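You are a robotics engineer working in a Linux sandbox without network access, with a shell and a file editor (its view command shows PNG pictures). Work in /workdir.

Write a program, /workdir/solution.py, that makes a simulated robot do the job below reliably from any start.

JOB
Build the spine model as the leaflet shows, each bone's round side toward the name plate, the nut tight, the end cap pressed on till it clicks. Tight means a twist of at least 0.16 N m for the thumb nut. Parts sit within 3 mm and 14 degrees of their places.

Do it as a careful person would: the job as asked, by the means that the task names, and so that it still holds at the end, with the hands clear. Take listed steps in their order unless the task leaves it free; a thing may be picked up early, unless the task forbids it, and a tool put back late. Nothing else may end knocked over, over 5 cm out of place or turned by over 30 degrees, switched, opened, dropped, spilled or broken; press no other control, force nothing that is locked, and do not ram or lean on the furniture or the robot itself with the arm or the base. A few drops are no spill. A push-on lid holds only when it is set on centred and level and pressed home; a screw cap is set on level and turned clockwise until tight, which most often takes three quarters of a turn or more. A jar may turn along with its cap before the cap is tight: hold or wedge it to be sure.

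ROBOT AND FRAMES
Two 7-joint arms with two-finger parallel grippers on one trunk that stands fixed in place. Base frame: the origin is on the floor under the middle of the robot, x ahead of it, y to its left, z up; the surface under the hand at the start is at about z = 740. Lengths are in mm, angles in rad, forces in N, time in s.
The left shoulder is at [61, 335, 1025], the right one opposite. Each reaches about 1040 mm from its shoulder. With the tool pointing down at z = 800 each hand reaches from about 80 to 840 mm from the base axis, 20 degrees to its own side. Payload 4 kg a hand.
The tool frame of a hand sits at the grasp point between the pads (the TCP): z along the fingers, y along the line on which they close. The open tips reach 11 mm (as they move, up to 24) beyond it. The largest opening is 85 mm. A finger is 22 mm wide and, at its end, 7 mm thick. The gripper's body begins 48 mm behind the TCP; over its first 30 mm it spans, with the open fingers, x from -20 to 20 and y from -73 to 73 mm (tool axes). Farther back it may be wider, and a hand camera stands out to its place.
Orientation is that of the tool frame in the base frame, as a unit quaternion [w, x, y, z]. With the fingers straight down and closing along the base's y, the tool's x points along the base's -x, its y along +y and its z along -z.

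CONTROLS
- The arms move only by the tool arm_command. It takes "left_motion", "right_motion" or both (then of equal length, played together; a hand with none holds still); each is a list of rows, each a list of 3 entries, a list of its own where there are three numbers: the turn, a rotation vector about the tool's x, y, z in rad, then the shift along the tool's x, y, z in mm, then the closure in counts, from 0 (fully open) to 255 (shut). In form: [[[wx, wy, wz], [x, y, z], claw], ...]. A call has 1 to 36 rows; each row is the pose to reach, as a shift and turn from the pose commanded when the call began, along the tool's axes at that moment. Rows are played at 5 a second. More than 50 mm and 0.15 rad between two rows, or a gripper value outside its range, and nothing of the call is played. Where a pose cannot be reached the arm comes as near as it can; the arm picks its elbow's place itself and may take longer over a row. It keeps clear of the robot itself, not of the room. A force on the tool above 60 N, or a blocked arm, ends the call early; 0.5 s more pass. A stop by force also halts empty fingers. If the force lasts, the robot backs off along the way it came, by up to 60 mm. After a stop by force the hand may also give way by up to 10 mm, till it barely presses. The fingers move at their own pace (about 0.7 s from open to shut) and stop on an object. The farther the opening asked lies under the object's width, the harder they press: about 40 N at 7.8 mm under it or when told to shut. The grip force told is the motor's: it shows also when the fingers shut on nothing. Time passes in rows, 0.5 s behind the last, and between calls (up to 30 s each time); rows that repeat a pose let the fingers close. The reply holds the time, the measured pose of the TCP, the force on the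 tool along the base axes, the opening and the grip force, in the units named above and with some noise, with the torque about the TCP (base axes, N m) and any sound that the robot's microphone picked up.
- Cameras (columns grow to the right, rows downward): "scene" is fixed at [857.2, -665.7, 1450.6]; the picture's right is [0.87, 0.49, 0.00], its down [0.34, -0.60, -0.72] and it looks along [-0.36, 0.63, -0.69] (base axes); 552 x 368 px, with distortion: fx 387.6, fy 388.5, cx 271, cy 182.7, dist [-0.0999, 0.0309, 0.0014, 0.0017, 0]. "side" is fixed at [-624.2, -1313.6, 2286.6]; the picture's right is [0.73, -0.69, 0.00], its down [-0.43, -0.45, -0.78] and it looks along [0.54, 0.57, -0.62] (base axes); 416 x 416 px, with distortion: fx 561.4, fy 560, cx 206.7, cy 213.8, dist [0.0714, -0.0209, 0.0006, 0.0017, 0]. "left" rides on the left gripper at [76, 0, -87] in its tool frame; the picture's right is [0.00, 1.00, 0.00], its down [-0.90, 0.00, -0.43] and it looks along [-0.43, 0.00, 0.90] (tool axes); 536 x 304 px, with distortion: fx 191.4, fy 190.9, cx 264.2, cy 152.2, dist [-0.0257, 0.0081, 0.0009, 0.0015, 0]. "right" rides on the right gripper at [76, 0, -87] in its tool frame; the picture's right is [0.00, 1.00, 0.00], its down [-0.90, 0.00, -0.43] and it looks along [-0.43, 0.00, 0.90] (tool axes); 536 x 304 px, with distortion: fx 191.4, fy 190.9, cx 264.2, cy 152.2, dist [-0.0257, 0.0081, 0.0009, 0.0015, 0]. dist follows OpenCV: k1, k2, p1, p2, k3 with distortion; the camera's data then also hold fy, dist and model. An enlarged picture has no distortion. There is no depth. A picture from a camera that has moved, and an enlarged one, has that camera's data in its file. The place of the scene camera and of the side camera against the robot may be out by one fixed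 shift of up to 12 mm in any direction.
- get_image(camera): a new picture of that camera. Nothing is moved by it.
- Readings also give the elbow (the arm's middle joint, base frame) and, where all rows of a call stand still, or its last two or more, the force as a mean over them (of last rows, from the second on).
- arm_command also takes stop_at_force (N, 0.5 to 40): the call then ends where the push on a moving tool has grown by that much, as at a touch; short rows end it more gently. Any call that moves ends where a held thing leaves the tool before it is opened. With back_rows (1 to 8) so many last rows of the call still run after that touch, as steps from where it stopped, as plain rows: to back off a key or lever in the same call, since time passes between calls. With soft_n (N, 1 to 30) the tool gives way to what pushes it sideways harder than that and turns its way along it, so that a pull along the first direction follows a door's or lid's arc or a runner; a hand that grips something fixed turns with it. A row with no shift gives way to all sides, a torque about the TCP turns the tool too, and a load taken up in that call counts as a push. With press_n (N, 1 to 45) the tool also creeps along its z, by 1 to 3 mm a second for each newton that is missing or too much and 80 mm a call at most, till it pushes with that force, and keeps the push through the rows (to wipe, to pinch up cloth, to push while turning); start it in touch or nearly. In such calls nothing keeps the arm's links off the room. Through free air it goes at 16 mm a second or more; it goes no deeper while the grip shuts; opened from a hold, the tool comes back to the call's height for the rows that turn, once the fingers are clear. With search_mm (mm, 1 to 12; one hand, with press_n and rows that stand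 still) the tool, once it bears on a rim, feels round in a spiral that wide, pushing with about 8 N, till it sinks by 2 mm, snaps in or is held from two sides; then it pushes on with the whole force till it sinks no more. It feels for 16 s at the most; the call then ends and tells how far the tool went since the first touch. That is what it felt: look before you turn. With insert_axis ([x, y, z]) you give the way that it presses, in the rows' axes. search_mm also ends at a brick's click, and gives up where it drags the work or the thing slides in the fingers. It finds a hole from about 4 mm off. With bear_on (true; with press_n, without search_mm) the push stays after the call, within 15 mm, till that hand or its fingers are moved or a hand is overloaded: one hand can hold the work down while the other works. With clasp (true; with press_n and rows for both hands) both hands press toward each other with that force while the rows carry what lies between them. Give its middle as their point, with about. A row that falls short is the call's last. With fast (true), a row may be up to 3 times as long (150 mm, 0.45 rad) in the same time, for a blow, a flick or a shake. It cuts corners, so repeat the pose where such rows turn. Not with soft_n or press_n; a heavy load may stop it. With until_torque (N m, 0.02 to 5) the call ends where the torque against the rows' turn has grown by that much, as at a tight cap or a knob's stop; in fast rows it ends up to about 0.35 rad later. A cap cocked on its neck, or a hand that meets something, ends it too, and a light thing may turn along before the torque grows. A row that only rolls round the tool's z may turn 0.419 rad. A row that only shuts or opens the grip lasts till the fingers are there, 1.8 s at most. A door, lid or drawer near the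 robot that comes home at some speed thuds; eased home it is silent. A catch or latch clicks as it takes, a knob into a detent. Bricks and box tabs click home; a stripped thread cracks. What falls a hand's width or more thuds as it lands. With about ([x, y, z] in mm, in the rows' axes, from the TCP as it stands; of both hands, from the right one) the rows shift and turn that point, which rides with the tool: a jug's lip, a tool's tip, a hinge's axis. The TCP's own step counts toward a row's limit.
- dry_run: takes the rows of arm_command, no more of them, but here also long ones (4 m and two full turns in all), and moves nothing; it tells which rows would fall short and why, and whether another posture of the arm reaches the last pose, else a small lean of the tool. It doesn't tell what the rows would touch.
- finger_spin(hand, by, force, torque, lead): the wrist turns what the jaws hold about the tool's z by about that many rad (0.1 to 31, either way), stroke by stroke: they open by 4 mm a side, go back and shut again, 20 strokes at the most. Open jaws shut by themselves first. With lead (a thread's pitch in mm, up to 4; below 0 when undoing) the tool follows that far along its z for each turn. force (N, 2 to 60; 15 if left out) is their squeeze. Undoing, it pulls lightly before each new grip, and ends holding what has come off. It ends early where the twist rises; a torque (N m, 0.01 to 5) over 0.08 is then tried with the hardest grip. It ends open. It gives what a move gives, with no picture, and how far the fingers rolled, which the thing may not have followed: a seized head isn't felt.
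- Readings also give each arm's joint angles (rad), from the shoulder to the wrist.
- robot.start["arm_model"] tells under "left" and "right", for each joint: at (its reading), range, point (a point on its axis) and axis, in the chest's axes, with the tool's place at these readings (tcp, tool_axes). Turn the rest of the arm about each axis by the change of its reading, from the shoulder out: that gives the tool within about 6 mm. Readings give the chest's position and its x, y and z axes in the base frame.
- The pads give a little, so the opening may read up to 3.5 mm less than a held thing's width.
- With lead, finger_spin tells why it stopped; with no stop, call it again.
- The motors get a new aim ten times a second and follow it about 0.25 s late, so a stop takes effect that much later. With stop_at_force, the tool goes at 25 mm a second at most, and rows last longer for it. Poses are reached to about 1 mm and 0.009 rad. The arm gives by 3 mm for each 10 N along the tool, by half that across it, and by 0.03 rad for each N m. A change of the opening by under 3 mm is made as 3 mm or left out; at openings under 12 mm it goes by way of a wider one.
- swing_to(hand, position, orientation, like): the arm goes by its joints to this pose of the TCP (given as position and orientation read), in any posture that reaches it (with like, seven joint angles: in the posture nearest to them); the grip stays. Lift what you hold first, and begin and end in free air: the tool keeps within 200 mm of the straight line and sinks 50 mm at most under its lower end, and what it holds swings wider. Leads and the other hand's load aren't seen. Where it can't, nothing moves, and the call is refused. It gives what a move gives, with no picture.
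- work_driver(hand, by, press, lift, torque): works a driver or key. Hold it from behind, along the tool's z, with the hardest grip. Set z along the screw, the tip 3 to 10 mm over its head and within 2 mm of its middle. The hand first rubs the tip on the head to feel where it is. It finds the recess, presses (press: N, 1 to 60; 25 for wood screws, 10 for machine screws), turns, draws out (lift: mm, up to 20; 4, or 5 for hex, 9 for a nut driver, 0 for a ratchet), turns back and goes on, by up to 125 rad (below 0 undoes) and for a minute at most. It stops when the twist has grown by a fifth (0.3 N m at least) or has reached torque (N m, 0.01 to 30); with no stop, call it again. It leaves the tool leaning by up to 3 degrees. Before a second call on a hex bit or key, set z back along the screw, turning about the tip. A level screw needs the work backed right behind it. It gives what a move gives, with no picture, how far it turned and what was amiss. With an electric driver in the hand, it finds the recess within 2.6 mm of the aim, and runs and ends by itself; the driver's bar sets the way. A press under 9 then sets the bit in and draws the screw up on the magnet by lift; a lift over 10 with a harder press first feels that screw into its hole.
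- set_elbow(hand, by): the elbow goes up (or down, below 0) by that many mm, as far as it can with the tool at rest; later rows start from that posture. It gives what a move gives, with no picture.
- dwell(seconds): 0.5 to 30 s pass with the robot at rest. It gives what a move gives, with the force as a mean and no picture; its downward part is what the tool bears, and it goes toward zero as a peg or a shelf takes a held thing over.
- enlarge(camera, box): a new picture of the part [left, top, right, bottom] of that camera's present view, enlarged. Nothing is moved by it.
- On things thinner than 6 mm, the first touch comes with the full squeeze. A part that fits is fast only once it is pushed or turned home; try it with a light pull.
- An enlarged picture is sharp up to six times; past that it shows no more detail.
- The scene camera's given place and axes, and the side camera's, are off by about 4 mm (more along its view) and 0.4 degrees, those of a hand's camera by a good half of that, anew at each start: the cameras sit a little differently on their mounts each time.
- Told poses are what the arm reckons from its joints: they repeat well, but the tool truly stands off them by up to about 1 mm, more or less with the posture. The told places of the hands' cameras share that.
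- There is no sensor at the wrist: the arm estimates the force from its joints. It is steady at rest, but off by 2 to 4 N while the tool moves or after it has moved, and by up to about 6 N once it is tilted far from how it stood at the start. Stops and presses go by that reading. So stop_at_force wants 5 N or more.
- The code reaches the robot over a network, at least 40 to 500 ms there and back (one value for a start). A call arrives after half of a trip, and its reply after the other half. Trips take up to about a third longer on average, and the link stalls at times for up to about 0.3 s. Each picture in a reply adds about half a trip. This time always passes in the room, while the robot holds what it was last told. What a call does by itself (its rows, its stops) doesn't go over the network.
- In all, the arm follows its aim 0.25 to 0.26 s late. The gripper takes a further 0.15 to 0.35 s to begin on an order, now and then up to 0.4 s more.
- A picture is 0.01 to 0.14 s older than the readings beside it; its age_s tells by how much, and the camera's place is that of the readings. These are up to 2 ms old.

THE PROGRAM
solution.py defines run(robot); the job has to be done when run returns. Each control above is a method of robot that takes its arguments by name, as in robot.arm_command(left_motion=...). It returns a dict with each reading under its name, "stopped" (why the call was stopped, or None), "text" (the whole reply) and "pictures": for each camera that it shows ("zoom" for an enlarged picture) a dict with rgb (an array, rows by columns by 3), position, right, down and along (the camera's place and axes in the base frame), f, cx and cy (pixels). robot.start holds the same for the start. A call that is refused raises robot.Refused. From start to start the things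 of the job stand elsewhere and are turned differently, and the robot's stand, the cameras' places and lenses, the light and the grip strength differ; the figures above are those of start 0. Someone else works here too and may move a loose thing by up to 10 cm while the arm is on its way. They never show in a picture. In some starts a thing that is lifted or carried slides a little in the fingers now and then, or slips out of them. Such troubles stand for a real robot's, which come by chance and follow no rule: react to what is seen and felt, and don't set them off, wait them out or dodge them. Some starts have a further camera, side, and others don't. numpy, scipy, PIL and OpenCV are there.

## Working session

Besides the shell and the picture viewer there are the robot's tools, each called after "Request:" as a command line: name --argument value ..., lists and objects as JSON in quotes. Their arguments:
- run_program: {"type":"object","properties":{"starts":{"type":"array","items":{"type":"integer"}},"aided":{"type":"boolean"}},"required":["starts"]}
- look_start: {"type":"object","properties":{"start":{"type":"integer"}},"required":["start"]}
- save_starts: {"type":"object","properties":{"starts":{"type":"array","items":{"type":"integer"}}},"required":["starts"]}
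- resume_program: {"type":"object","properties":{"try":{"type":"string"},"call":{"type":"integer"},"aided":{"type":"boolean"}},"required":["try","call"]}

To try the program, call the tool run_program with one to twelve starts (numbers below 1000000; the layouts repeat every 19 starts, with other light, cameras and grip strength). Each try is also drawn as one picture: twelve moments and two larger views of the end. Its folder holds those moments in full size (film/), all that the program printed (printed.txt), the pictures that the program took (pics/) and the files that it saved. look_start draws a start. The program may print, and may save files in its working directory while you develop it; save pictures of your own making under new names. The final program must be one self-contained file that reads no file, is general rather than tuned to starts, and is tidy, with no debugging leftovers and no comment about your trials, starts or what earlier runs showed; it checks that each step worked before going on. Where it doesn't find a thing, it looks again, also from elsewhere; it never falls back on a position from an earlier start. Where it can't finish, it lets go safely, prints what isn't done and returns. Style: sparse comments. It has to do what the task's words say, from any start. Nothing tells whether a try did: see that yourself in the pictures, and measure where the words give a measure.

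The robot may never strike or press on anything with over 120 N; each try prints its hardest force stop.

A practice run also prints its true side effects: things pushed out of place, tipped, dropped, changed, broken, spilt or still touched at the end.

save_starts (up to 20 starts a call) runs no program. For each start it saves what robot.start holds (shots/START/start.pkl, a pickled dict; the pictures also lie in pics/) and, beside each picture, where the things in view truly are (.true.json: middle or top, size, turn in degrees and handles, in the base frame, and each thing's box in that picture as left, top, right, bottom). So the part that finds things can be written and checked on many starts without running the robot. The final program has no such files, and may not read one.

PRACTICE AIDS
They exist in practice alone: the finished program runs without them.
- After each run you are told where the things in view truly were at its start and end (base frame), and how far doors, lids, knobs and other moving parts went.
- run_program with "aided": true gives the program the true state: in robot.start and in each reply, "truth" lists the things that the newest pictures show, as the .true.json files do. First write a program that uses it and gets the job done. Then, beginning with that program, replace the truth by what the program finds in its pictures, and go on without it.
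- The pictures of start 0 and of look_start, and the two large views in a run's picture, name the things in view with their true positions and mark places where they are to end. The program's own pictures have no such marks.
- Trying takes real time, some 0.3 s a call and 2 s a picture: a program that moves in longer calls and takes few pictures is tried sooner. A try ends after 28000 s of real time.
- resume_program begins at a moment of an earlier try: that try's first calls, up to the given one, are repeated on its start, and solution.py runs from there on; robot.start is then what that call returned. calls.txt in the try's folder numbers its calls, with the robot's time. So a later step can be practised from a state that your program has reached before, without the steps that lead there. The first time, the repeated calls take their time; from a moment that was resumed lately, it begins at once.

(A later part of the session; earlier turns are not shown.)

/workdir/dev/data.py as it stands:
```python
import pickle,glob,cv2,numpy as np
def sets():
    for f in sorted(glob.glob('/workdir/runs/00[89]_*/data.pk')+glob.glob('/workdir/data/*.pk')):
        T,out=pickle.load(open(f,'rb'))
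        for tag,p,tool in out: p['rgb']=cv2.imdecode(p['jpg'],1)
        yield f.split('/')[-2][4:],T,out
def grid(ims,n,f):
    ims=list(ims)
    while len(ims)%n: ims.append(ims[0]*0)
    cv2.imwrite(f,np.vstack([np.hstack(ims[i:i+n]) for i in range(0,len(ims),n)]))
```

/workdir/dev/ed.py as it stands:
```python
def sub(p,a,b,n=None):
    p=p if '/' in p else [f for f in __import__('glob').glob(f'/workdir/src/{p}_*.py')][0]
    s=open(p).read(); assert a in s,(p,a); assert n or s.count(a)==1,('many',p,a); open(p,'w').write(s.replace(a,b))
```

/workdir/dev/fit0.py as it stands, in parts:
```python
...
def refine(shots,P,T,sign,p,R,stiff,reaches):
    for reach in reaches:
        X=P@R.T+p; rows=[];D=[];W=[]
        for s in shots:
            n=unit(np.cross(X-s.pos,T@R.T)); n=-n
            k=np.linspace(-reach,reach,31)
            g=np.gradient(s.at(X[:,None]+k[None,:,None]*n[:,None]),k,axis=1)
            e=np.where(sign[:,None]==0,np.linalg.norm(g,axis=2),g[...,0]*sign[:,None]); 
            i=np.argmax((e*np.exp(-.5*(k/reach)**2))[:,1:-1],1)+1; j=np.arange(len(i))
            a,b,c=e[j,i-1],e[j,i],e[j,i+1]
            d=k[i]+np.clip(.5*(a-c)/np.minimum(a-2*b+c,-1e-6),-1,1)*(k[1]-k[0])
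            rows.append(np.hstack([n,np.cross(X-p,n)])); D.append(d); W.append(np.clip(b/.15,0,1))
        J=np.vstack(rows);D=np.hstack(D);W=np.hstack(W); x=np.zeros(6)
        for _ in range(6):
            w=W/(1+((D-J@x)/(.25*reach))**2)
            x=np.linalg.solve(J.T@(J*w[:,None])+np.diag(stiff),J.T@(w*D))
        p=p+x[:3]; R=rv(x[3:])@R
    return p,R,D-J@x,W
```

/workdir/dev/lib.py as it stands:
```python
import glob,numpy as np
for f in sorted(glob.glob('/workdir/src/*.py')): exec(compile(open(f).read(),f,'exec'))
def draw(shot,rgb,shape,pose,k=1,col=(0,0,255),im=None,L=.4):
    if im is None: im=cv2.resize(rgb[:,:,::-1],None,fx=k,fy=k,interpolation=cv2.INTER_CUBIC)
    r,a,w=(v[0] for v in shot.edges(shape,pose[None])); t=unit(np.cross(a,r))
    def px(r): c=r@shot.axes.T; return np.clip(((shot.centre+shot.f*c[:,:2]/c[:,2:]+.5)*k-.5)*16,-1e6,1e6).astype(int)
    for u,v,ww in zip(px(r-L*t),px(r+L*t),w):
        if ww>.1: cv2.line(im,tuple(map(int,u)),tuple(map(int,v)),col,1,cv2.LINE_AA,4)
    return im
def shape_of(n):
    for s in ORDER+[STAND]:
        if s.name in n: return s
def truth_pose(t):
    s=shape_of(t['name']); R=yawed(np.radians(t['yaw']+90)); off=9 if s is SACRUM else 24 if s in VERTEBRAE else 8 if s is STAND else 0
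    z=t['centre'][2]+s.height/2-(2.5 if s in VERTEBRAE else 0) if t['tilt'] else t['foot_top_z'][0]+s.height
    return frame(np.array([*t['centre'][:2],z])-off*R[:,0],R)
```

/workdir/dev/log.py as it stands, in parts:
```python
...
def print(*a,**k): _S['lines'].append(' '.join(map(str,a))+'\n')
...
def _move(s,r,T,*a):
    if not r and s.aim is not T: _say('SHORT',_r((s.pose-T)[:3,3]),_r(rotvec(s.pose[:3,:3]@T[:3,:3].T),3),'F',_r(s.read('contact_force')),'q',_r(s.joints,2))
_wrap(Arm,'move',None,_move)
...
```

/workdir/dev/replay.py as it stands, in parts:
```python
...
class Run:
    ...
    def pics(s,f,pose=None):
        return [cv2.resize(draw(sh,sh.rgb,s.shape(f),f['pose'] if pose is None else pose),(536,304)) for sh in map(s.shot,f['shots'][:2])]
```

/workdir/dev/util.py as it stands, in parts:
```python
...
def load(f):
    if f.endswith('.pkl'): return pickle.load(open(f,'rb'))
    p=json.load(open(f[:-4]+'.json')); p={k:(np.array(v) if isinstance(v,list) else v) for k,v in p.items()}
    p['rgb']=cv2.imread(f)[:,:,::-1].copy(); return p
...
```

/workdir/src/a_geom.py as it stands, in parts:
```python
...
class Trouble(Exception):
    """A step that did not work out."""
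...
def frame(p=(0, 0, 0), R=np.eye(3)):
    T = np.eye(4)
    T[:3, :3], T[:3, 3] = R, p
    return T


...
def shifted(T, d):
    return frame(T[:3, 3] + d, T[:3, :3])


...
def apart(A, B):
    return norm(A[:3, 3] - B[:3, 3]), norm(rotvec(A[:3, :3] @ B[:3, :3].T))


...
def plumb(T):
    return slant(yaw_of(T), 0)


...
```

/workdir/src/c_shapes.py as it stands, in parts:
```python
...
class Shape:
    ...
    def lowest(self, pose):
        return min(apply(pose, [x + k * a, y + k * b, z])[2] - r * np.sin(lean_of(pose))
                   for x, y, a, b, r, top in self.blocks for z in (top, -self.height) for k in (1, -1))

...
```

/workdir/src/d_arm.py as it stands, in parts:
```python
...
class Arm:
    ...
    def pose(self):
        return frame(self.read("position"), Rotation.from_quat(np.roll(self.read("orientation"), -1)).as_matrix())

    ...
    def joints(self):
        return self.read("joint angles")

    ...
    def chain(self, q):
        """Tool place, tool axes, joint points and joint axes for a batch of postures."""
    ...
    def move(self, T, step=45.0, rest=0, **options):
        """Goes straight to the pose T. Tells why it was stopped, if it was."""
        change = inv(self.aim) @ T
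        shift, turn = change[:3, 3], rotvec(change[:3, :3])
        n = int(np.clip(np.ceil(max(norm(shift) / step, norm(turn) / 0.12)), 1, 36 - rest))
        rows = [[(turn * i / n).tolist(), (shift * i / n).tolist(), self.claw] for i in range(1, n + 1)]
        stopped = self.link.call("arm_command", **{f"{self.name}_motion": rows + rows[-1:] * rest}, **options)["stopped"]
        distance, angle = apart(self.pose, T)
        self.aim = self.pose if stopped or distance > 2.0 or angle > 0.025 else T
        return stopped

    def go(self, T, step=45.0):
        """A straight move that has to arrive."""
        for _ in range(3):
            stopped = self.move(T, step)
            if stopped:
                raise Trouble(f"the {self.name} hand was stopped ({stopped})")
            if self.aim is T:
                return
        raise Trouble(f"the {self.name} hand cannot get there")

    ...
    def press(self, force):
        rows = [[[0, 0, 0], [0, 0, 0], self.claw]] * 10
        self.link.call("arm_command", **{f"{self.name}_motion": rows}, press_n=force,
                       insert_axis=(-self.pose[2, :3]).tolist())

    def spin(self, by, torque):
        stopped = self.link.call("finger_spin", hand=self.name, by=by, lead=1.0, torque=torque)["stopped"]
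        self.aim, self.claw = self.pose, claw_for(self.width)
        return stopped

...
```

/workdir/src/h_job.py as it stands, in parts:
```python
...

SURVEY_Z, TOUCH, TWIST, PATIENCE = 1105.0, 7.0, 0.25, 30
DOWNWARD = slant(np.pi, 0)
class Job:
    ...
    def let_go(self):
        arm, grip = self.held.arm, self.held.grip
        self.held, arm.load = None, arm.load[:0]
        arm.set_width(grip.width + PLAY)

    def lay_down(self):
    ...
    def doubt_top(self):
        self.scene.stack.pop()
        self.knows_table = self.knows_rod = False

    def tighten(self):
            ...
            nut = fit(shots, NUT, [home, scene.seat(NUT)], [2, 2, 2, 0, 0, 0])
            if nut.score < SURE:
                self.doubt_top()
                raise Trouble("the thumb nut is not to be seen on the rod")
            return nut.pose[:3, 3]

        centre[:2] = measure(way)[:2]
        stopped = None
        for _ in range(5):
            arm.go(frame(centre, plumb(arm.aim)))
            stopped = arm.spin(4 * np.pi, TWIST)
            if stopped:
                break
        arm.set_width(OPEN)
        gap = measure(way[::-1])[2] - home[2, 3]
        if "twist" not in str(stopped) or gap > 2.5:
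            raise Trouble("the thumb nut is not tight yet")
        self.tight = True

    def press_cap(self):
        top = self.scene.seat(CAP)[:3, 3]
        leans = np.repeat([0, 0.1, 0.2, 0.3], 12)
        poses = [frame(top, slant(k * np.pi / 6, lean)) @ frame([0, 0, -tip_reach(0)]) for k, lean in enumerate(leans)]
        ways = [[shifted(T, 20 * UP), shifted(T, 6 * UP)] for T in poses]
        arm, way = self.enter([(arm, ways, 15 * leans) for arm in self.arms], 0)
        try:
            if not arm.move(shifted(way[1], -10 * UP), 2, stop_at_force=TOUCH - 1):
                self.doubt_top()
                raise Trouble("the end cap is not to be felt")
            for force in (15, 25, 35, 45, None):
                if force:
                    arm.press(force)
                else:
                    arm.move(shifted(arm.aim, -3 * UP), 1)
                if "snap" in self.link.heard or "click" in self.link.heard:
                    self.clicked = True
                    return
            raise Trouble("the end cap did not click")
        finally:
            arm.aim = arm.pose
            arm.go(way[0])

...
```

Request:
resume_program --try "026_start51" --call 508

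```text
start 51: the program ran to its end; ended at 1356 s after 223 calls; force stops 0; side effects: none; picture: runs/028_start51/film.png
truly, at the start (base frame, mm): sacrum middle [740.0, -256.0, 780.0], turned 114.0 degrees; spinal disc middle [416.0, -139.0, 744.0], turned 123.0 degrees; red-tipped vertebra middle [639.0, 59.0, 764.0], turned -86.0 degrees; spinal disc middle [495.0, -350.0, 753.0], turned -97.0 degrees; yellow-tipped vertebra middle [754.0, -415.0, 764.0], turned -125.0 degrees; spinal disc middle [458.0, -468.0, 753.0], turned 20.0 degrees; green-tipped vertebra middle [485.0, 149.0, 764.0], turned 169.0 degrees; spinal disc middle [605.0, -262.0, 753.0], turned 103.0 degrees; blue-tipped vertebra middle [455.0, 19.0, 762.0], turned -101.0 degrees; spinal disc middle [565.0, -350.0, 753.0], turned -81.0 degrees; purple-tipped vertebra middle [738.0, 64.0, 764.0], turned 177.0 degrees; spinal disc middle [524.0, -451.0, 753.0], turned -5.0 degrees; steel collar middle [659.0, -254.0, 753.0], turned -97.0 degrees; thumb nut middle [757.0, -139.0, 755.0], turned -30.0 degrees; end cap middle [759.0, -90.0, 757.0], turned -141.0 degrees; spine stand middle [560.0, -133.0, 892.0], turned -90.0 degrees
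truly, at the end (base frame, mm): sacrum middle [564.0, -135.0, 794.0], turned -90.0 degrees; spinal disc middle [556.0, -135.0, 827.0], turned 90.0 degrees; red-tipped vertebra middle [580.0, -136.0, 847.0], turned -92.0 degrees; spinal disc middle [557.0, -135.0, 861.0], turned -91.0 degrees; yellow-tipped vertebra middle [580.0, -136.0, 881.0], turned -91.0 degrees; spinal disc middle [557.0, -136.0, 997.0], turned -92.0 degrees; green-tipped vertebra middle [580.0, -135.0, 915.0], turned -90.0 degrees; spinal disc middle [556.0, -136.0, 895.0], turned 90.0 degrees; blue-tipped vertebra middle [580.0, -136.0, 949.0], turned -90.0 degrees; spinal disc middle [556.0, -135.0, 963.0], turned -90.0 degrees; purple-tipped vertebra middle [580.0, -136.0, 982.0], turned -90.0 degrees; spinal disc middle [557.0, -136.0, 929.0], turned 90.0 degrees; steel collar middle [557.0, -135.0, 1006.0], turned -74.0 degrees; thumb nut middle [556.0, -135.0, 1019.0], turned -170.0 degrees; end cap middle [762.0, -91.0, 757.0], turned -141.0 degrees; spine stand middle [564.0, -135.0, 892.0], turned -90.0 degrees
open (-2.14, -0.01)
shut (-2.142, 0.04) 29.2 25.9
tighten [(-2.157, -0.01), (-2.18, 0.02), (-2.197, 0.02), (-2.218, 0.02), (-2.238, 0.08), (-2.25, -0.05), (-2.269, 0.08), (-2.29, -0.07)]
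undo [(-2.267, -0.11), (-2.243, -0.11), (-2.204, -0.03), (-2.176, -0.01), (-2.149, -0.11), (-2.124, -0.18), (-2.096, 0.0), (-2.066, -0.06), (-2.044, -0.08), (-2.016, -0.1), (-1.99, -0.12), (-1.963, -0.07), (-1.934, -0.03), (-1.906, -0.03)]
tighten [(-1.943, -0.06), (-1.984, 0.02), (-2.014, 0.01), (-2.051, -0.1), (-2.08, -0.03), (-2.117, 0.02), (-2.161, 0.0), (-2.194, -0.04), (-2.227, -0.03), (-2.265, -0.05), (-2.306, -0.0), (-2.342, 0.0)]
open (-2.342, -0.02)
```

```bash
cd /workdir; cat > solution.py <<'E'
import numpy as np
def run(robot):
    s=robot.start; h='left' if abs(s['left_position'][0]-552)<5 else 'right'
    print('START',s.get('stopped'),s.get('fingers rolled'),s[h+'_position'],s[h+'_joint angles'])
    def nut(r):
        t=robot.get_image(camera='scene').get('truth') or []
        return [(x.get('name')[:9],x.get('middle'),x.get('turn',x.get('turned'))) for x in t if 'nut' in x.get('name','') or 'stand' in x.get('name','')]
    print([x for x in (robot.get_image(camera='scene').get('truth') or []) if 'nut' in str(x)])
    for i in range(3):
        r=robot.finger_spin(hand=h,by=4*np.pi,lead=1.0,torque=.25)
        print('SPIN',r['stopped'],r.get('fingers rolled'),r[h+'_position'],r[h+'_joint angles'][6],nut(r))
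        if r['stopped']: break
    print(r['text'][:900])
    def mv(a,claw,n=3,**k):
        m=max(1,int(np.ceil(abs(a)/.1)))
        rows=[[[0,0,a*(i+1)/m],[0,0,0],claw] for i in range(m)]
        return robot.arm_command(**{h+'_motion':rows+rows[-1:]*n},**k)
    def row(r): return (round(r[h+'_joint angles'][6],3),r[h+'_wrist_torque'][2])
    mv(0,100,4); print('open',row(mv(-1.0,100)))
    r=mv(0,255,8); print('shut',row(r),r[h+'_grip_width'],r[h+'_gripper_force'],r[h+'_position'],nut(r))
    print('tighten',[row(r:=mv(.02,255)) for i in range(8)],r[h+'_position'],nut(r))
    print('undo',[row(r:=mv(-.03,255)) for i in range(14)],r[h+'_position'],nut(r))
    print('tighten',[row(r:=mv(.04,255)) for i in range(12)],r[h+'_position'],nut(r))
    print('open',row(mv(0,0,6)),nut(r))
E
```

```text
(no output)
```

Request:
resume_program --try "026_start51" --call 508 --aided true

```text
start 51: the program ran to its end; ended at 1171 s after 46 calls; force stops 0; side effects: none; picture: runs/029_start51/film.png
truly, at the start (base frame, mm): sacrum middle [740.0, -256.0, 780.0], turned 114.0 degrees; spinal disc middle [416.0, -139.0, 744.0], turned 123.0 degrees; red-tipped vertebra middle [639.0, 59.0, 764.0], turned -86.0 degrees; spinal disc middle [495.0, -350.0, 753.0], turned -97.0 degrees; yellow-tipped vertebra middle [754.0, -415.0, 764.0], turned -125.0 degrees; spinal disc middle [458.0, -468.0, 753.0], turned 20.0 degrees; green-tipped vertebra middle [485.0, 149.0, 764.0], turned 169.0 degrees; spinal disc middle [605.0, -262.0, 753.0], turned 103.0 degrees; blue-tipped vertebra middle [455.0, 19.0, 762.0], turned -101.0 degrees; spinal disc middle [565.0, -350.0, 753.0], turned -81.0 degrees; purple-tipped vertebra middle [738.0, 64.0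, 764.0], turned 177.0 degrees; spinal disc middle [524.0, -451.0, 753.0], turned -5.0 degrees; steel collar middle [659.0, -254.0, 753.0], turned -97.0 degrees; thumb nut middle [757.0, -139.0, 755.0], turned -30.0 degrees; end cap middle [759.0, -90.0, 757.0], turned -141.0 degrees; spine stand middle [560.0, -133.0, 892.0], turned -90.0 degrees
truly, at the end (base frame, mm): sacrum middle [558.0, -130.0, 794.0], turned -91.0 degrees; spinal disc middle [551.0, -130.0, 827.0], turned 89.0 degrees; red-tipped vertebra middle [574.0, -132.0, 847.0], turned -93.0 degrees; spinal disc middle [551.0, -130.0, 861.0], turned -92.0 degrees; yellow-tipped vertebra middle [574.0, -131.0, 881.0], turned -92.0 degrees; spinal disc middle [551.0, -130.0, 997.0], turned -93.0 degrees; green-tipped vertebra middle [574.0, -131.0, 915.0], turned -91.0 degrees; spinal disc middle [551.0, -131.0, 895.0], turned 89.0 degrees; blue-tipped vertebra middle [574.0, -132.0, 949.0], turned -92.0 degrees; spinal disc middle [551.0, -130.0, 963.0], turned -92.0 degrees; purple-tipped vertebra middle [574.0, -132.0, 982.0], turned -92.0 degrees; spinal disc middle [551.0, -131.0, 929.0], turned 88.0 degrees; steel collar middle [551.0, -130.0, 1006.0], turned -76.0 degrees; thumb nut middle [551.0, -130.0, 1018.0], turned 8.0 degrees; end cap middle [759.0, -90.0, 757.0], turned -141.0 degrees; spine stand middle [559.0, -131.0, 892.0], turned -92.0 degrees
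START None 9.023 [560.4, -132.6, 1028.6] [0.984, 0.923, 1.562, 1.187, -0.96, 1.777, -3.063]
[{'name': 'thumb nut', 'centre': [551.0, -131.0, 1019.0], 'size': [30.0, 30.0, 13.0], 'yaw': -169.0, 'tilt': 0, 'foot_top_z': [1012.0, 1025.0]}]
SPIN the twist at the wrist rose to the torque asked for 4.119 [550.3, -130.2, 1027.4] -0.424 [('thumb nut', None, None), ('spine sta', None, None)]
t: 1102.9
left_position: [329.7, 339.9, 1105.5]
left_orientation: [0.001, 0.002, 1.0, 0.0]
left_contact_force: [0.1, 0.5, -0.2]
left_mean force: [0.07, 0.47, -0.15]
left_wrist_torque: [-0.05, -0.13, 0.04]
left_grip_width: 50.8
left_gripper_force: 0.0
left_joint angles: [1.14, -0.246, 0.923, 1.787, 0.195, 1.504, 2.902]
left_elbow: [26.0, 422.0, 1433.9]
right_position: [550.3, -130.2, 1027.4]
right_orientation: [0.001, 0.992, -0.124, 0.01]
right_contact_force: [0.6, 0.6, 0.7]
right_mean force: [0.66, 0.49, 0.73]
right_wrist_torque: [-0.1, 0.1, -0.03]
right_grip_width: 62.8
right_gripper_force: 0.0
right_joint angles: [0.693, 0.564, 0.552, 1.21, -0.278, 1.426, -0.424]
right_elbow: [238.9, -189.8, 1378.9]
chest position: [-0.1, 0.2, 1024.9]
chest axes: [[1.0, 0.0, 0.0], [0.0, 1.0, 0.0], [0.0, 0.0, 1.0]]
fingers rolled: 4.119
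strokes: 4
stopped: the twist at the wrist rose to the torque asked
open (0.476, -0.03)
shut (0.476, -0.08) 29.2 25.8 [550.4, -130.4, 1027.5] [('thumb nut', None, None), ('spine sta', None, None)]
tighten [(0.463, 0.04), (0.442, 0.0), (0.421, 0.03), (0.405, 0.08), (0.386, 0.08), (0.37, 0.09), (0.346, 0.01), (0.328, -0.07)] [550.2, -130.5, 1027.5] [('thumb nut', None, None), ('spine sta', None, None)]
undo [(0.346, -0.22), (0.374, -0.24), (0.415, -0.18), (0.438, -0.27), (0.471, -0.21), (0.497, -0.15), (0.525, -0.23), (0.553, -0.17), (0.583, -0.13), (0.607, 0.0), (0.637, -0.11), (0.663, -0.08), (0.696, -0.01), (0.717, 0.06)] [550.3, -130.5, 1027.6] [('thumb nut', None, None), ('spine sta', None, None)]
tighten [(0.681, 0.0), (0.648, -0.02), (0.613, 0.06), (0.574, 0.17), (0.534, 0.08), (0.501, 0.07), (0.466, 0.05), (0.429, 0.12), (0.394, 0.1), (0.358, 0.11), (0.319, 0.21), (0.288, 0.27)] [550.2, -130.4, 1027.5] [('thumb nut', None, None), ('spine sta', None, None)]
open (0.276, 0.02) [('thumb nut', None, None), ('spine sta', None, None)]
```

```bash
cd /workdir; cat > solution.py <<'E'
import numpy as np
from scipy.spatial.transform import Rotation as Ro
def run(robot):
    s=robot.start; h='right'
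    def tr():
        t=robot.get_image(camera='scene').get('truth') or []
        return {x['name']:x for x in t}
    def nut():
        t=tr(); return t['thumb nut']['yaw'],t['thumb nut']['centre'],t.get('spine stand',{}).get('yaw'),t.get('steel collar',{}).get('yaw')
    def goto(r,c):
        for k in range(2):
            R=Ro.from_quat(np.roll(r[h+'_orientation'],-1)).as_matrix()
            d=R.T@(np.array(c)-r[h+'_position']); a=r[h+'_joint angles'][6]*(k==0)
            m=max(2,int(np.ceil(abs(a)/.1)))
            rows=[[[0,0,a*(i+1)/m],(d*(i+1)/m).tolist(),60] for i in range(m)]
            r=robot.arm_command(**{h+'_motion':rows})
        return r
    c=tr()['thumb nut']['centre']
    r=robot.arm_command(**{h+'_motion':[[[0,0,0],[0,0,0],60]]*3})
    r=goto(r,[c[0],c[1],1031]); print(r[h+'_position'],r[h+'_joint angles'][6],nut())
    for tq in (.04,.04,.08,.12,.16,.2,.25,.25,.3,.35,.4,.5,.6,.8):
        r=robot.finger_spin(hand=h,by=6 if tq<.1 else 1.5,lead=1.0,torque=tq)
        n=nut()
        print(tq,str(r['stopped'])[:60],r.get('fingers rolled'),r.get('strokes'),r.get('heard'),r[h+'_joint angles'][6],n)
        r=goto(r,[n[1][0],n[1][1],1031])
E
```

```text
(no output)
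```

Request:
resume_program --try "026_start51" --call 508 --aided true

```text
start 51: the program ran to its end; ended at 1307 s after 61 calls; force stops 0; side effects: none; picture: runs/030_start51/film.png
truly, at the start (base frame, mm): sacrum middle [740.0, -256.0, 780.0], turned 114.0 degrees; spinal disc middle [416.0, -139.0, 744.0], turned 123.0 degrees; red-tipped vertebra middle [639.0, 59.0, 764.0], turned -86.0 degrees; spinal disc middle [495.0, -350.0, 753.0], turned -97.0 degrees; yellow-tipped vertebra middle [754.0, -415.0, 764.0], turned -125.0 degrees; spinal disc middle [458.0, -468.0, 753.0], turned 20.0 degrees; green-tipped vertebra middle [485.0, 149.0, 764.0], turned 169.0 degrees; spinal disc middle [605.0, -262.0, 753.0], turned 103.0 degrees; blue-tipped vertebra middle [455.0, 19.0, 762.0], turned -101.0 degrees; spinal disc middle [565.0, -350.0, 753.0], turned -81.0 degrees; purple-tipped vertebra middle [738.0, 64.0, 764.0], turned 177.0 degrees; spinal disc middle [524.0, -451.0, 753.0], turned -5.0 degrees; steel collar middle [659.0, -254.0, 753.0], turned -97.0 degrees; thumb nut middle [757.0, -139.0, 755.0], turned -30.0 degrees; end cap middle [759.0, -90.0, 757.0], turned -141.0 degrees; spine stand middle [560.0, -133.0, 892.0], turned -90.0 degrees
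truly, at the end (base frame, mm): sacrum middle [558.0, -131.0, 794.0], turned -91.0 degrees; spinal disc middle [551.0, -131.0, 827.0], turned 89.0 degrees; red-tipped vertebra middle [574.0, -132.0, 847.0], turned -93.0 degrees; spinal disc middle [551.0, -131.0, 861.0], turned -92.0 degrees; yellow-tipped vertebra middle [574.0, -132.0, 881.0], turned -92.0 degrees; spinal disc middle [551.0, -131.0, 997.0], turned -93.0 degrees; green-tipped vertebra middle [574.0, -131.0, 915.0], turned -91.0 degrees; spinal disc middle [551.0, -131.0, 895.0], turned 89.0 degrees; blue-tipped vertebra middle [574.0, -132.0, 949.0], turned -92.0 degrees; spinal disc middle [551.0, -131.0, 963.0], turned -92.0 degrees; purple-tipped vertebra middle [574.0, -132.0, 982.0], turned -92.0 degrees; spinal disc middle [551.0, -131.0, 929.0], turned 88.0 degrees; steel collar middle [551.0, -131.0, 1006.0], turned -75.0 degrees; thumb nut middle [551.0, -131.0, 1018.0], turned 2.0 degrees; end cap middle [759.0, -90.0, 757.0], turned -141.0 degrees; spine stand middle [559.0, -131.0, 892.0], turned -92.0 degrees
[551.6, -130.3, 1031.2] -0.286 (-169.0, [551.0, -131.0, 1019.0], -91.0, -76.0)
0.04 the twist at the wrist rose to the torque asked for 2.129 3 None -1.929 (26.0, [551.0, -131.0, 1018.0], -91.0, -75.0)
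0.04 the twist at the wrist rose to the torque asked for 0.0 2 None -0.218 (17.0, [551.0, -131.0, 1018.0], -91.0, -75.0)
0.08 the twist at the wrist rose to the torque asked for 0.035 2 None -0.19 (16.0, [551.0, -131.0, 1018.0], -91.0, -75.0)
0.12 the twist at the wrist rose to the torque asked for 0.035 2 None -0.227 (15.0, [551.0, -131.0, 1018.0], -91.0, -75.0)
0.16 the twist at the wrist rose to the torque asked for 0.035 2 None -0.267 (13.0, [551.0, -131.0, 1018.0], -91.0, -75.0)
0.2 the twist at the wrist rose to the torque asked for 0.035 2 None -0.311 (11.0, [551.0, -131.0, 1018.0], -91.0, -75.0)
0.25 the twist at the wrist rose to the torque asked for 0.297 2 None -0.379 (8.0, [551.0, -131.0, 1018.0], -91.0, -75.0)
0.25 the twist at the wrist rose to the torque asked for 0.384 2 None -0.457 (5.0, [551.0, -131.0, 1018.0], -91.0, -75.0)
0.3 the twist at the wrist rose to the torque asked for 0.384 2 None -0.532 (2.0, [551.0, -131.0, 1018.0], -91.0, -75.0)
0.35 the twist at the wrist rose to the torque asked for 1.03 2 None -0.557 (2.0, [551.0, -131.0, 1018.0], -91.0, -75.0)
0.4 the twist at the wrist rose to the torque asked for 1.03 2 None -0.583 (2.0, [551.0, -131.0, 1018.0], -92.0, -75.0)
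0.5 None 1.501 2 None -1.508 (2.0, [551.0, -131.0, 1018.0], -92.0, -75.0)
0.6 None 1.501 2 None -1.541 (2.0, [551.0, -131.0, 1018.0], -92.0, -75.0)
0.8 None 1.501 2 None -1.531 (2.0, [551.0, -131.0, 1018.0], -92.0, -75.0)
```

```bash
cd /workdir; cat dev/ed.py dev/replay.py dev/tr.sh dev/mk.sh; dev/tr.sh 026 | cut -c1-220 | head -90
```

```text
def sub(p,a,b,n=None):
    p=p if '/' in p else [f for f in __import__('glob').glob(f'/workdir/src/{p}_*.py')][0]
    s=open(p).read(); assert a in s,(p,a); assert n or s.count(a)==1,('many',p,a); open(p,'w').write(s.replace(a,b))
from lib import *
import pickle,json,os
from data import grid
class Run:
    def __init__(s,pre):
        s.dir=sorted(glob.glob(f'/workdir/runs/{pre}*'))[-1]; s.log=pickle.load(open(s.dir+'/log.pk','rb'))
        s.files=sorted(glob.glob(s.dir+'/pics/*_zoom.png'),key=lambda f:int(os.path.basename(f).split('_')[0]))
    def rgb(s,i): return cv2.imread(s.files[i])[:,:,::-1].copy()
    def shot(s,i):
        d=s.log['shots'][i]; sh=Shot(dict(d['pic'],rgb=s.rgb(i)),d['eye'],d['dist']); sh.rgb=s.rgb(i); sh.id=i; return sh
    def shape(s,f):
        return rod_shape(ROD_LENGTH-sum(x.height for x in ORDER[:f['stack']])) if f['shape']=='rod' else {x.name:x for x in ORDER+[STAND,BOARD,LEAFLET,PADS]}[f['shape']]
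    def pics(s,f,pose=None):
        return [cv2.resize(draw(sh,sh.rgb,s.shape(f),f['pose'] if pose is None else pose),(536,304)) for sh in map(s.shot,f['shots'][:2])]
#!/bin/bash
# troubles of tries, each with the pick before it
for d in /workdir/runs/$1*; do echo "== $(basename $d)"; awk '/PICK/{p=$0;next} /Trouble|slipped|HEARD.*(thud|crack)|STOP (arm|swing)|check_ro|Traceback/{if(p&&!/spin|pressed|snap/)print p;p="";print}' $d/log.txt | sed 's/-tipped vertebra//; s/; the commanded pose is now the measured one//; s/stopped in row//' | grep -v "^Trouble.*held thing" | cut -c1-${2:-125} | uniq -c | sed 's/^ *1 //'; done
#!/bin/bash
cd /workdir; cat src/*.py > solution.py; [ "$1" = final ] || cat dev/log.py $1 >> solution.py; python3 -m py_compile solution.py && rm -rf __pycache__
== 026_start38
[195|108] PICK red left pitch 15 w 50.8 at (711.4 189.1 761.5) lean 0 ASIDE
[208|115] STOP arm_command  3 (left hand): the held thing left the tool
The red slipped out of the fingers.
[390|218] PICK yellow right pitch 52 w 48.6 at (751.8 -263.8 761.5) lean 0 
[402|225] STOP arm_command  3 (right hand): the held thing left the tool
The yellow slipped out of the fingers.
[671|371] PICK disc right pitch 30 w 34.0 at (520.7 -222 753.5) lean 0 
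Trouble: the disc is not between the fingers.
Trouble: the disc is not where it was seen.
== 026_start39
[215|128] PICK red left pitch 52 w 50.8 at (660.6 97 761.5) lean 0 
Trouble: swing_to was refused: it found no way there; nothing moved.
[1024|532] PICK end cap right pitch 0 w 14 at (693.1 -97.7 757) lean 0 
Trouble: the end cap is not to be felt.
[1120|606]   check_rod end ca 0.65/0.69 d (-0.3 -1.7 1.8) (0 0 120) # 154
== 026_start40
[481|282] PICK green left pitch 30 w 46.4 at (448.9 188.3 766.8) lean 20 
Trouble: the fingers did not close properly on the green.
[1129|577] PICK end cap right pitch 15 w 14 at (752.4 -69 757) lean 0 
Trouble: the end cap is not to be felt.
[1224|651]   check_rod end ca 0.66/0.65 d (-0.4 1.2 -1) (0 0 -30) # 160
== 026_start46
[595|346] PICK purple left pitch 15 w 40.4 at (683.4 293.5 761.5) lean 0 
Trouble: the purple is not between the fingers.
[611|358] PICK purple left pitch 15 w 40.4 at (683.2 293.1 761.5) lean 0 
Trouble: the purple is not between the fingers.
[628|370] PICK purple left pitch 15 w 40.4 at (683 293.7 761.5) lean 0 
Trouble: the purple is not between the fingers.
[694|418] PICK purple left pitch 15 w 40.4 at (683.2 293 761.5) lean 0 
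Trouble: the purple is not between the fingers.
[710|430] PICK purple left pitch 15 w 40.4 at (683.1 293.3 761.5) lean 0 
Trouble: the purple is not between the fingers.
[1164|595] PICK end cap right pitch 15 w 14 at (749.6 15.8 757) lean 0 
Trouble: the end cap is not to be felt.
[1268|669]   check_rod end ca 0.66/0.68 d (-1.2 -1 1.9) (0 0 -30) # 186
Trouble: the end cap is not to be felt.
[1333|719]   check_rod end ca 0.67/0.68 d (-1.8 1.5 -0.9) (0 0 60) # 208
Trouble: the end cap is not to be felt.
[1402|769]   check_rod end ca 0.64/0.71 d (-1.4 1.6 -0.2) (0 0 60) # 230
== 026_start47
[592|371] PICK purple left pitch 15 w 40.4 at (677 262.1 761.5) lean 0 
      3 Trouble: the purple does not sit in the fingers as it should.
[636|408] PICK purple left pitch 15 w 40.4 at (677.1 262.2 761.5) lean 0 
      3 Trouble: the purple does not sit in the fingers as it should.
[687|446] PICK purple left pitch 15 w 40.4 at (678.1 261.5 761.5) lean 0 
      3 Trouble: the purple does not sit in the fingers as it should.
[1190|672] PICK end cap left pitch 30 w 14 at (698 85.5 756.2) lean 88 
Trouble: the end cap is not to be felt.
[1274|744]   check_rod end ca 0.69/0.61 d (0.3 0.2 -0.2) (0 0 -30) # 196
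== 026_start51
[77|47] PICK sacrum right pitch 45 w 29.6 at (740.5 -255.8 778.7) lean 0 
Trouble: the sacrum did not go down the rod.
```

```bash
cd /workdir; export OMP_NUM_THREADS=1 OPENBLAS_NUM_THREADS=1; cat dev/py dev/lib.py | head -40; cat > dev/t8.py <<'E'
from replay import *
ims=[]
for pre in ('026_start46','026_start47'):
    r=Run(pre)
    fs=[f for f in r.log['fits'] if 'purple' in f['shape'] and f['who'] in('pick','in_hand')]
    print([(f['who'],round(float(f['score']),2)) for f in fs])
    for f in (fs[0],fs[-1]): ims+=r.pics(f)
grid(ims,2,'pics/p.png')
for d in sorted(glob.glob('runs/026*')):
    log=pickle.load(open(d+'/log.pk','rb'))
    for who in ('pick','in_hand','mount'):
        print(d[-2:],who,' '.join(f"{f['shape'][0]}{f['score']:.2f}"[0]+f"{f['score']*100:.0f}" for f in log['fits'] if f['who']==who)[:230])
E
dev/py dev/t8.py
```

```text
#!/bin/bash
PYTHONPATH=$PYTHONPATH:/workdir/dev:/workdir exec python3 "$@"
import glob,numpy as np
for f in sorted(glob.glob('/workdir/src/*.py')): exec(compile(open(f).read(),f,'exec'))
def draw(shot,rgb,shape,pose,k=1,col=(0,0,255),im=None,L=.4):
    if im is None: im=cv2.resize(rgb[:,:,::-1],None,fx=k,fy=k,interpolation=cv2.INTER_CUBIC)
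    r,a,w=(v[0] for v in shot.edges(shape,pose[None])); t=unit(np.cross(a,r))
    def px(r): c=r@shot.axes.T; return np.clip(((shot.centre+shot.f*c[:,:2]/c[:,2:]+.5)*k-.5)*16,-1e6,1e6).astype(int)
    for u,v,ww in zip(px(r-L*t),px(r+L*t),w):
        if ww>.1: cv2.line(im,tuple(map(int,u)),tuple(map(int,v)),col,1,cv2.LINE_AA,4)
    return im
def shape_of(n):
    for s in ORDER+[STAND]:
        if s.name in n: return s
def truth_pose(t):
    s=shape_of(t['name']); R=yawed(np.radians(t['yaw']+90)); off=9 if s is SACRUM else 24 if s in VERTEBRAE else 8 if s is STAND else 0
    z=t['centre'][2]+s.height/2-(2.5 if s in VERTEBRAE else 0) if t['tilt'] else t['foot_top_z'][0]+s.height
    return frame(np.array([*t['centre'][:2],z])-off*R[:,0],R)
[('pick', 0.19), ('pick', 0.18), ('pick', 0.2), ('pick', 0.18), ('pick', 0.19), ('pick', 0.62), ('in_hand', 0.52), ('in_hand', 0.53)]
[('pick', 0.2), ('in_hand', 0.1), ('in_hand', 0.1), ('in_hand', 0.11), ('in_hand', 0.11), ('in_hand', 0.11), ('in_hand', 0.1), ('pick', 0.2), ('in_hand', 0.09), ('in_hand', 0.1), ('in_hand', 0.1), ('in_hand', 0.1), ('in_hand', 0.1), ('in_hand', 0.1), ('pick', 0.22), ('in_hand', 0.09), ('in_hand', 0.1), ('in_hand', 0.09), ('in_hand', 0.1), ('in_hand', 0.09), ('in_hand', 0.1), ('pick', 0.62), ('in_hand', 0.47), ('in_hand', 0.47)]
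38 pick s63 d87 r34 r62 d90 y65 y65 d88 g65 d13 d80 b63 d94 p67 d89 s84 t80 e70
38 in_hand s56 s58 d71 d72 r50 r50 d68 d68 y46 y47 d59 d60 g50 g51 d78 d78 b57 b57 d72 d73 p66 p66 d80 d80 s64 s64 t80 t81 e67 e64
38 mount s36 d60 r38 d67 y26 d46 g32 d30 b48 d52 p51 d66 s81 t92 e82
39 pick s63 d66 r62 r63 d61 y56 d60 g63 d91 b72 d83 p70 d89 s85 t85 e64
39 in_hand s64 s65 d66 d67 r51 r51 d65 d65 y48 y49 d62 d63 g53 g53 d75 d75 b56 b58 d73 d73 p64 p64 d69 d68 s70 s69 t76 t76 e48 e48
39 mount s41 d58 r37 d43 y30 d41 g32 d33 b45 d60 p47 d70 s76 t87 e77
40 pick s66 d72 r36 r64 d92 y32 y62 d92 g50 g58 d93 b74 d75 p66 d91 s86 t90 e66
40 in_hand s59 s59 d71 d72 r50 r51 d67 d69 y50 y51 d68 d69 g45 g57 d78 d78 b56 b56 d79 d79 p64 p64 d77 d77 s64 s64 t80 t82 e61 e61
40 mount s40 d51 r38 d63 y30 d56 g50 d28 b51 d51 p50 d58 s81 t91 e77
46 pick s63 d72 r61 d87 y65 d87 g63 d91 b75 d77 p19 p18 p20 p18 p19 p62 d91 s92 t89 e65
46 in_hand s54 s56 d65 d66 r50 r49 d70 d71 y50 y50 d71 d72 g51 g51 d76 d76 b59 b58 d74 d74 p52 p53 d72 d73 s51 s51 t80 t81 e58 e59
46 mount s38 d46 r37 d64 y29 d64 g30 d45 b48 d52 p49 d48 s57 t88 e76
47 pick s66 d81 r64 d90 y64 y66 d80 g69 d92 b72 d94 p20 p20 p22 p62 d92 s91 t88 e31 e77 e62
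47 in_hand s57 s60 d74 d73 r52 r53 d69 d70 y51 y52 d71 d71 g63 g62 d75 d75 b58 b58 d80 d80 p10 p10 p11 p11 p11 p10 p9 p10 p10 p10 p10 p10 p9 p10 p9 p10 p9 p10 p47 p47 d80 d81 s77 s77 t85 t83 e56 e59
47 mount s45 d63 r35 d68 y33 d53 g45 d48 b49 d53 p37 d70 s78 t89 e55
51 pick s63 d90 r63 d66 y62 d91 g71 d92 b71 d92 p66 d92 s74 t87 e65
51 in_hand s63 s64 s62 s65 d71 d71 r49 r50 d63 d63 y49 y50 d66 d69 g59 g61 d74 d74 b56 b56 d73 d73 p63 p63 d74 d75 s72 s72 t83 t82 e67 e68
51 mount s47 d44 r35 d45 y29 d67 g47 d50 b48 d67 p49 d71 s80 t89 e80
```

View /workdir/pics/p.png

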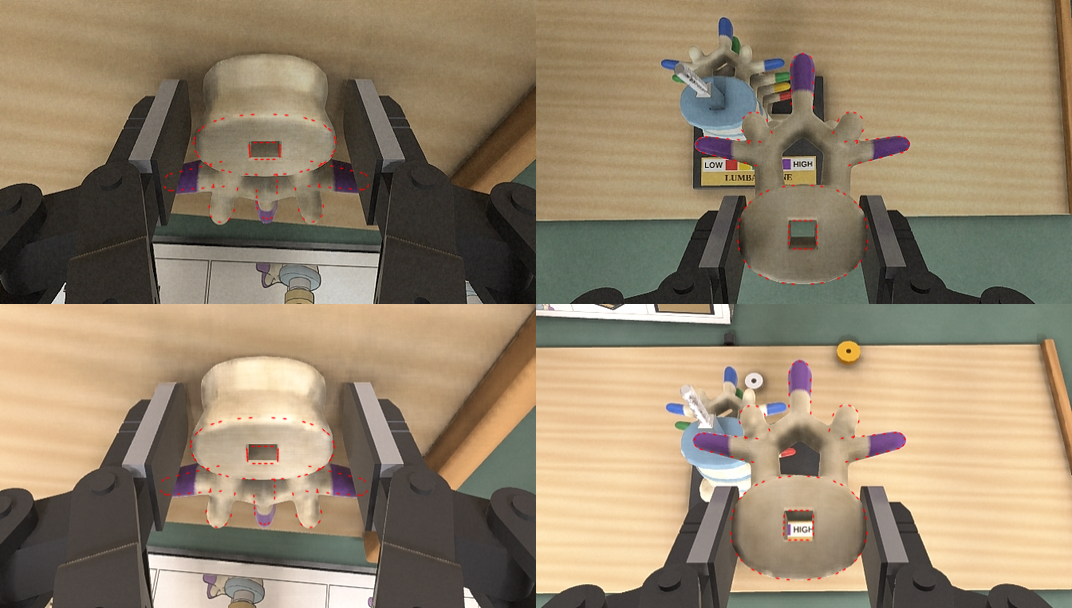

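```bash
cd /workdir; export OMP_NUM_THREADS=1 OPENBLAS_NUM_THREADS=1; ls runs; cat > dev/t9.py <<'E'
from replay import *
for d in sorted(glob.glob('runs/0*')):
    if not os.path.exists(d+'/log.pk'): continue
    log=pickle.load(open(d+'/log.pk','rb'))
    for i,c in enumerate(log.get('calls',[])):
        n,name,args,out=c
        if 'left the tool' in str(out.get('stopped')):
            h='left' if '(left' in out['stopped'] or args.get('hand')=='left' else 'right'
            print(d[5:],n,name,out[h+'_position'],out['stopped'][:45],out.get('heard'))
E
dev/py dev/t9.py
```

```text
002_start0
003_start0
004_start0
005_start0
006_start0
007_start8
007_start9
008_start0
008_start2
009_start1
009_start10
009_start13
009_start14
009_start18
009_start27
009_start28
009_start6
010_start0
011_start0
012_start0
013_start0
014_start0
015_start15
016_start15
017_start15
018_start15
019_start0
020_start0
020_start18
020_start8
020_start9
021_start9
022_start9
023_start28
024_start28
025_start28
026_start38
026_start39
026_start40
026_start46
026_start47
026_start51
027_start51
028_start51
029_start51
030_start51
026_start38 115 arm_command [718.4, 170.6, 834.2] stopped in row 3 (left hand): the held thing  None
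026_start38 225 arm_command [721.5, -259.2, 833.2] stopped in row 3 (right hand): the held thing None
```

```bash
cd /workdir; grep -l -i "slipped\|left the tool" runs/*/printed.txt runs/*/log.txt runs/*/calls.txt 2>/dev/null; grep -i -B3 -A3 "slipped\|left the tool" runs/02[0-5]*/printed.txt runs/02[0-5]*/log.txt 2>/dev/null | cut -c1-170 | head -70; ls runs/020_start9
```

```text
runs/020_start9/log.txt
runs/026_start38/log.txt
runs/020_start9/log.txt-[55|43]   measure sacrum 0.67/0.65 d (-0.4 0.1 0) (0 0 0) # 22
runs/020_start9/log.txt-[55|43] PICK sacrum right pitch 45 w 29.6 at (677.2 -186.7 778.7) lean 0 
runs/020_start9/log.txt-[63|48]   pick sacrum 0.66/0.66 d (-0.1 0.5 -0.3) (0 0 0) # 24
runs/020_start9/log.txt:[65|50] STOP arm_command stopped in row 3 (right hand): the held thing left the tool; the commanded pose is now the measured one
runs/020_start9/log.txt:Trouble: the right hand was stopped (stopped in row 3 (right hand): the held thing left the tool; the commanded pose is now the measured one).
runs/020_start9/log.txt:The sacrum slipped out of the fingers.
runs/020_start9/log.txt-[111|91] SURVEY stand (552.1 -35.5 763) (0.1) blu(539 216) red(733 151) yel(673 -329) pur(676 260) dis(559 -460) dis(429 -368) dis(571 -278) dis(5
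runs/020_start9/log.txt-[140|98]   measure sacrum 0.65/0.68 d (0.6 0.9 -0.7) (1 0 0) # 45
runs/020_start9/log.txt-[140|98]   measure sacrum 0.65/0.66 d (0 0 0) (0 0 0) # 45
--
runs/020_start9/log.txt-[192|129] PICK disc right pitch 52 w 47.0 at (571.8 -277.1 753.5) lean 0 
runs/020_start9/log.txt-[200|134]   pick disc 0.90/0.69 d (0.2 0.3 0.1) (0 0 0) # 54
runs/020_start9/log.txt-[203|136]   held 46.8 28.0
runs/020_start9/log.txt:[206|138] STOP swing_to stopped (right hand): the held thing left the tool; the commanded pose is now the measured one
runs/020_start9/log.txt-[206|138] HEARD thud
runs/020_start9/log.txt:Trouble: the right arm did not arrive (stopped (right hand): the held thing left the tool; the commanded pose is now the measured one).
runs/020_start9/log.txt:The disc slipped out of the fingers.
runs/020_start9/log.txt-[249|178] SURVEY stand (552.7 -37.1 763) (-1.8) red(734 151) blu(540 216) yel(672 -330) pur(677 260) dis(430 -369) dis(530 -166) dis(558 -461) dis
runs/020_start9/log.txt-[274|184]   measure disc 0.91/0.88 d (0.6 2.3 0.3) (1 0 2) # 75
runs/020_start9/log.txt-[274|184]   measure disc 0.92/0.88 d (0 0 0) (0 0 0) # 75
--
runs/020_start9/log.txt-[390|254]   measure disc 0.94/0.76 d (0 -0.1 0) (0 0 0) # 89
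runs/020_start9/log.txt-[390|254] PICK disc right pitch 52 w 34.0 at (395.8 -98.2 744.5) lean 0 
runs/020_start9/log.txt-[397|259]   pick disc 0.66/0.72 d (-0.2 0.4 0.2) (0 0 0) # 91
runs/020_start9/log.txt:[399|261] STOP arm_command stopped in row 3 (right hand): the held thing left the tool; the commanded pose is now the measured one
runs/020_start9/log.txt:Trouble: the right hand was stopped (stopped in row 3 (right hand): the held thing left the tool; the commanded pose is now the measured one).
runs/020_start9/log.txt:The disc slipped out of the fingers.
runs/020_start9/log.txt-[438|300] SURVEY stand (551.9 -37.8 763) (-1.3) blu(540 216) yel(673 -330) pur(677 260) dis(615 -195) dis(430 -369) dis(558 -461) dis(392 -259) di
runs/020_start9/log.txt-[458|305]   measure disc 0.95/0.87 d (0.4 1.7 0.5) (0 -1 -2) # 112
runs/020_start9/log.txt-[458|305]   measure disc 0.95/0.87 d (0 0 0) (0 0 0) # 112
calls.txt
film
film.png
log.pk
log.txt
pics
printed.txt
solution.py
```

```bash
cd /workdir; export OMP_NUM_THREADS=1 OPENBLAS_NUM_THREADS=1; cat > /tmp/e1.py <<'E'
from ed import sub
sub('d','''        distance, angle = apart(self.pose, T)
        self.aim = self.pose if stopped or distance > 2.0 or angle > 0.025 else T
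        return stopped
''','''        self.aim = self.pose if stopped else T
        return stopped

    def is_at(self, T):
        distance, angle = apart(self.pose, T)
        return distance < 2.0 and angle < 0.025
''')
sub('d','''        for _ in range(3):
            stopped = self.move(T, step)
            if stopped:
                raise Trouble(f"the {self.name} hand was stopped ({stopped})")
            if self.aim is T:
                return
        raise''','''        for attempt in range(4):
            if attempt > 1:
                self.aim = self.pose
            stopped = self.move(T, step, rest=min(attempt, 1))
            if stopped:
                raise Trouble(f"the {self.name} hand was stopped ({stopped})")
            if self.is_at(T):
                return
        raise''')
sub('d','''    def spin(self, by, torque):
        stopped =''','''    def spin(self, centre, by, torque):
        """Screws down what stands under centre, beginning with the wrist well within its range."""
        self.go(frame(centre, plumb(self.chain([*self.joints[:6], 0.8])[1][0])))
        stopped =''')
sub('h','''        for _ in range(5):
            arm.go(frame(centre, plumb(arm.aim)))
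            stopped = arm.spin(4 * np.pi, TWIST)
            if stopped:
                break
''','''        for _ in range(6):
            stopped = arm.spin(centre, 4 * np.pi, TWIST)
            if stopped:
                arm.spin(centre, 0.7, 1.4 * TWIST)
                break
''')
sub('h','TWIST, PATIENCE = 1105.0, 7.0, 0.25, 30','TWIST, PATIENCE = 1105.0, 7.0, 0.22, 30')
sub('h','''            if not arm.move(shifted(way[1], -10 * UP), 2, stop_at_force=TOUCH - 1):
                self.doubt_top()
                raise Trouble("the end cap is not to be felt")
            for force in (15, 25, 35, 45, None):
                if force:
                    arm.press(force)
                else:
                    arm.move(shifted(arm.aim, -3 * UP), 1)
                if "snap"''','''            arm.move(shifted(way[1], -14 * UP), 2, stop_at_force=TOUCH - 1)
            if arm.pose[2, 3] < way[1][2, 3] - 11.5:
                self.doubt_top()
                raise Trouble("the end cap is not to be felt")
            for force in (15, 25, 35, 45, 45):
                arm.press(force)
                if "snap"''')
sub('h','''        self.held, arm.load = None, arm.load[:0]
        arm.set_width''','''        self.held, arm.load = None, arm.load[:0]
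        arm.move(shifted(arm.aim, (arm.pose - arm.aim)[2, 3] * UP))
        arm.set_width''')
sub('c','''for x, y, a, b, r, top in self.blocks for z in (top, -self.height) for k in (1, -1))''','''for x, y, a, b, r, top in self.blocks[:1] for z in (top, -self.height) for k in (1, -1))''')
sub('/workdir/dev/log.py','if not r and s.aim is not T:','if not r and not s.is_at(T) and abs((s.pose-T)[2,3])<2:')
E
dev/py /tmp/e1.py; grep -n "pressed" runs/026*/log.txt | cut -c1-150 | head; cat > dev/t10.py <<'E'
from replay import *
r=Run('026_start46')
for c in r.log['calls']:
    n,name,a,o=c
    if 'press_n' in a or (name=='arm_command' and 590<n<625):
        h='left' if 'left_motion' in a else 'right'
        print(n,name,{k:v for k,v in a.items() if 'motion' not in k and k!='insert_axis'},o[h+'_position'],o[h+'_contact_force'],o.get('heard'),str(o['stopped'])[:40])
E
dev/py dev/t10.py | tail -8
```

```text
runs/026_start38/log.txt:228:[1396|698] pressed 15 (551.9 17.6 1067.4) (0 1.1 14.9)
runs/026_start38/log.txt:230:[1398|699] pressed 25 (552 17.4 1066.3) (-0.8 0.3 24.9)
runs/026_start39/log.txt:211:[1133|611] pressed 15 (552.2 -81.5 1067.8) (1.8 -0.8 15.9)
runs/026_start39/log.txt:213:[1136|612] pressed 25 (552.1 -81.7 1066.6) (1.6 -3.1 24.6)
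runs/026_start40/log.txt:226:[1236|656] pressed 15 (553.3 -83.5 1067.2) (-2.3 -1.5 15.6)
runs/026_start40/log.txt:228:[1239|657] pressed 25 (553 -84 1066.2) (-3.6 -2 24.9)
runs/026_start46/log.txt:238:[1418|775] pressed 15 (553.9 16.8 1067.8) (0.6 -0.1 13.8)
runs/026_start46/log.txt:240:[1421|776] pressed 25 (554.3 16.6 1066.5) (-1.8 0.3 24.4)
runs/026_start47/log.txt:282:[1295|752] pressed 15 (551.5 -31.4 1067.5) (1.1 -2 15.3)
runs/026_start47/log.txt:284:[1297|753] pressed 25 (551 -31.8 1066.3) (0.7 -3.9 24.1)
615 arm_command {} [534.1, 17.2, 1111.2] [0.7, 0.9, -1.3] None None
618 arm_command {} [552.1, 17.4, 1089.3] [0.3, 1.1, -0.9] None None
619 arm_command {} [552.1, 17.4, 1089.3] [0.3, 1.0, -0.9] None None
620 arm_command {'stop_at_force': 6.0} [552.1, 17.2, 1068.1] [0.5, 0.6, 3.9] None None
621 arm_command {} [552.3, 16.4, 1085.1] [0.3, 2.2, -0.2] None None
622 arm_command {} [552.6, 17.2, 1089.3] [1.0, 2.1, -0.1] None None
775 arm_command {'press_n': 15} [553.9, 16.8, 1067.8] [0.6, -0.1, 13.8] None None
776 arm_command {'press_n': 25} [554.3, 16.6, 1066.5] [-1.8, 0.3, 24.4] snap None
```

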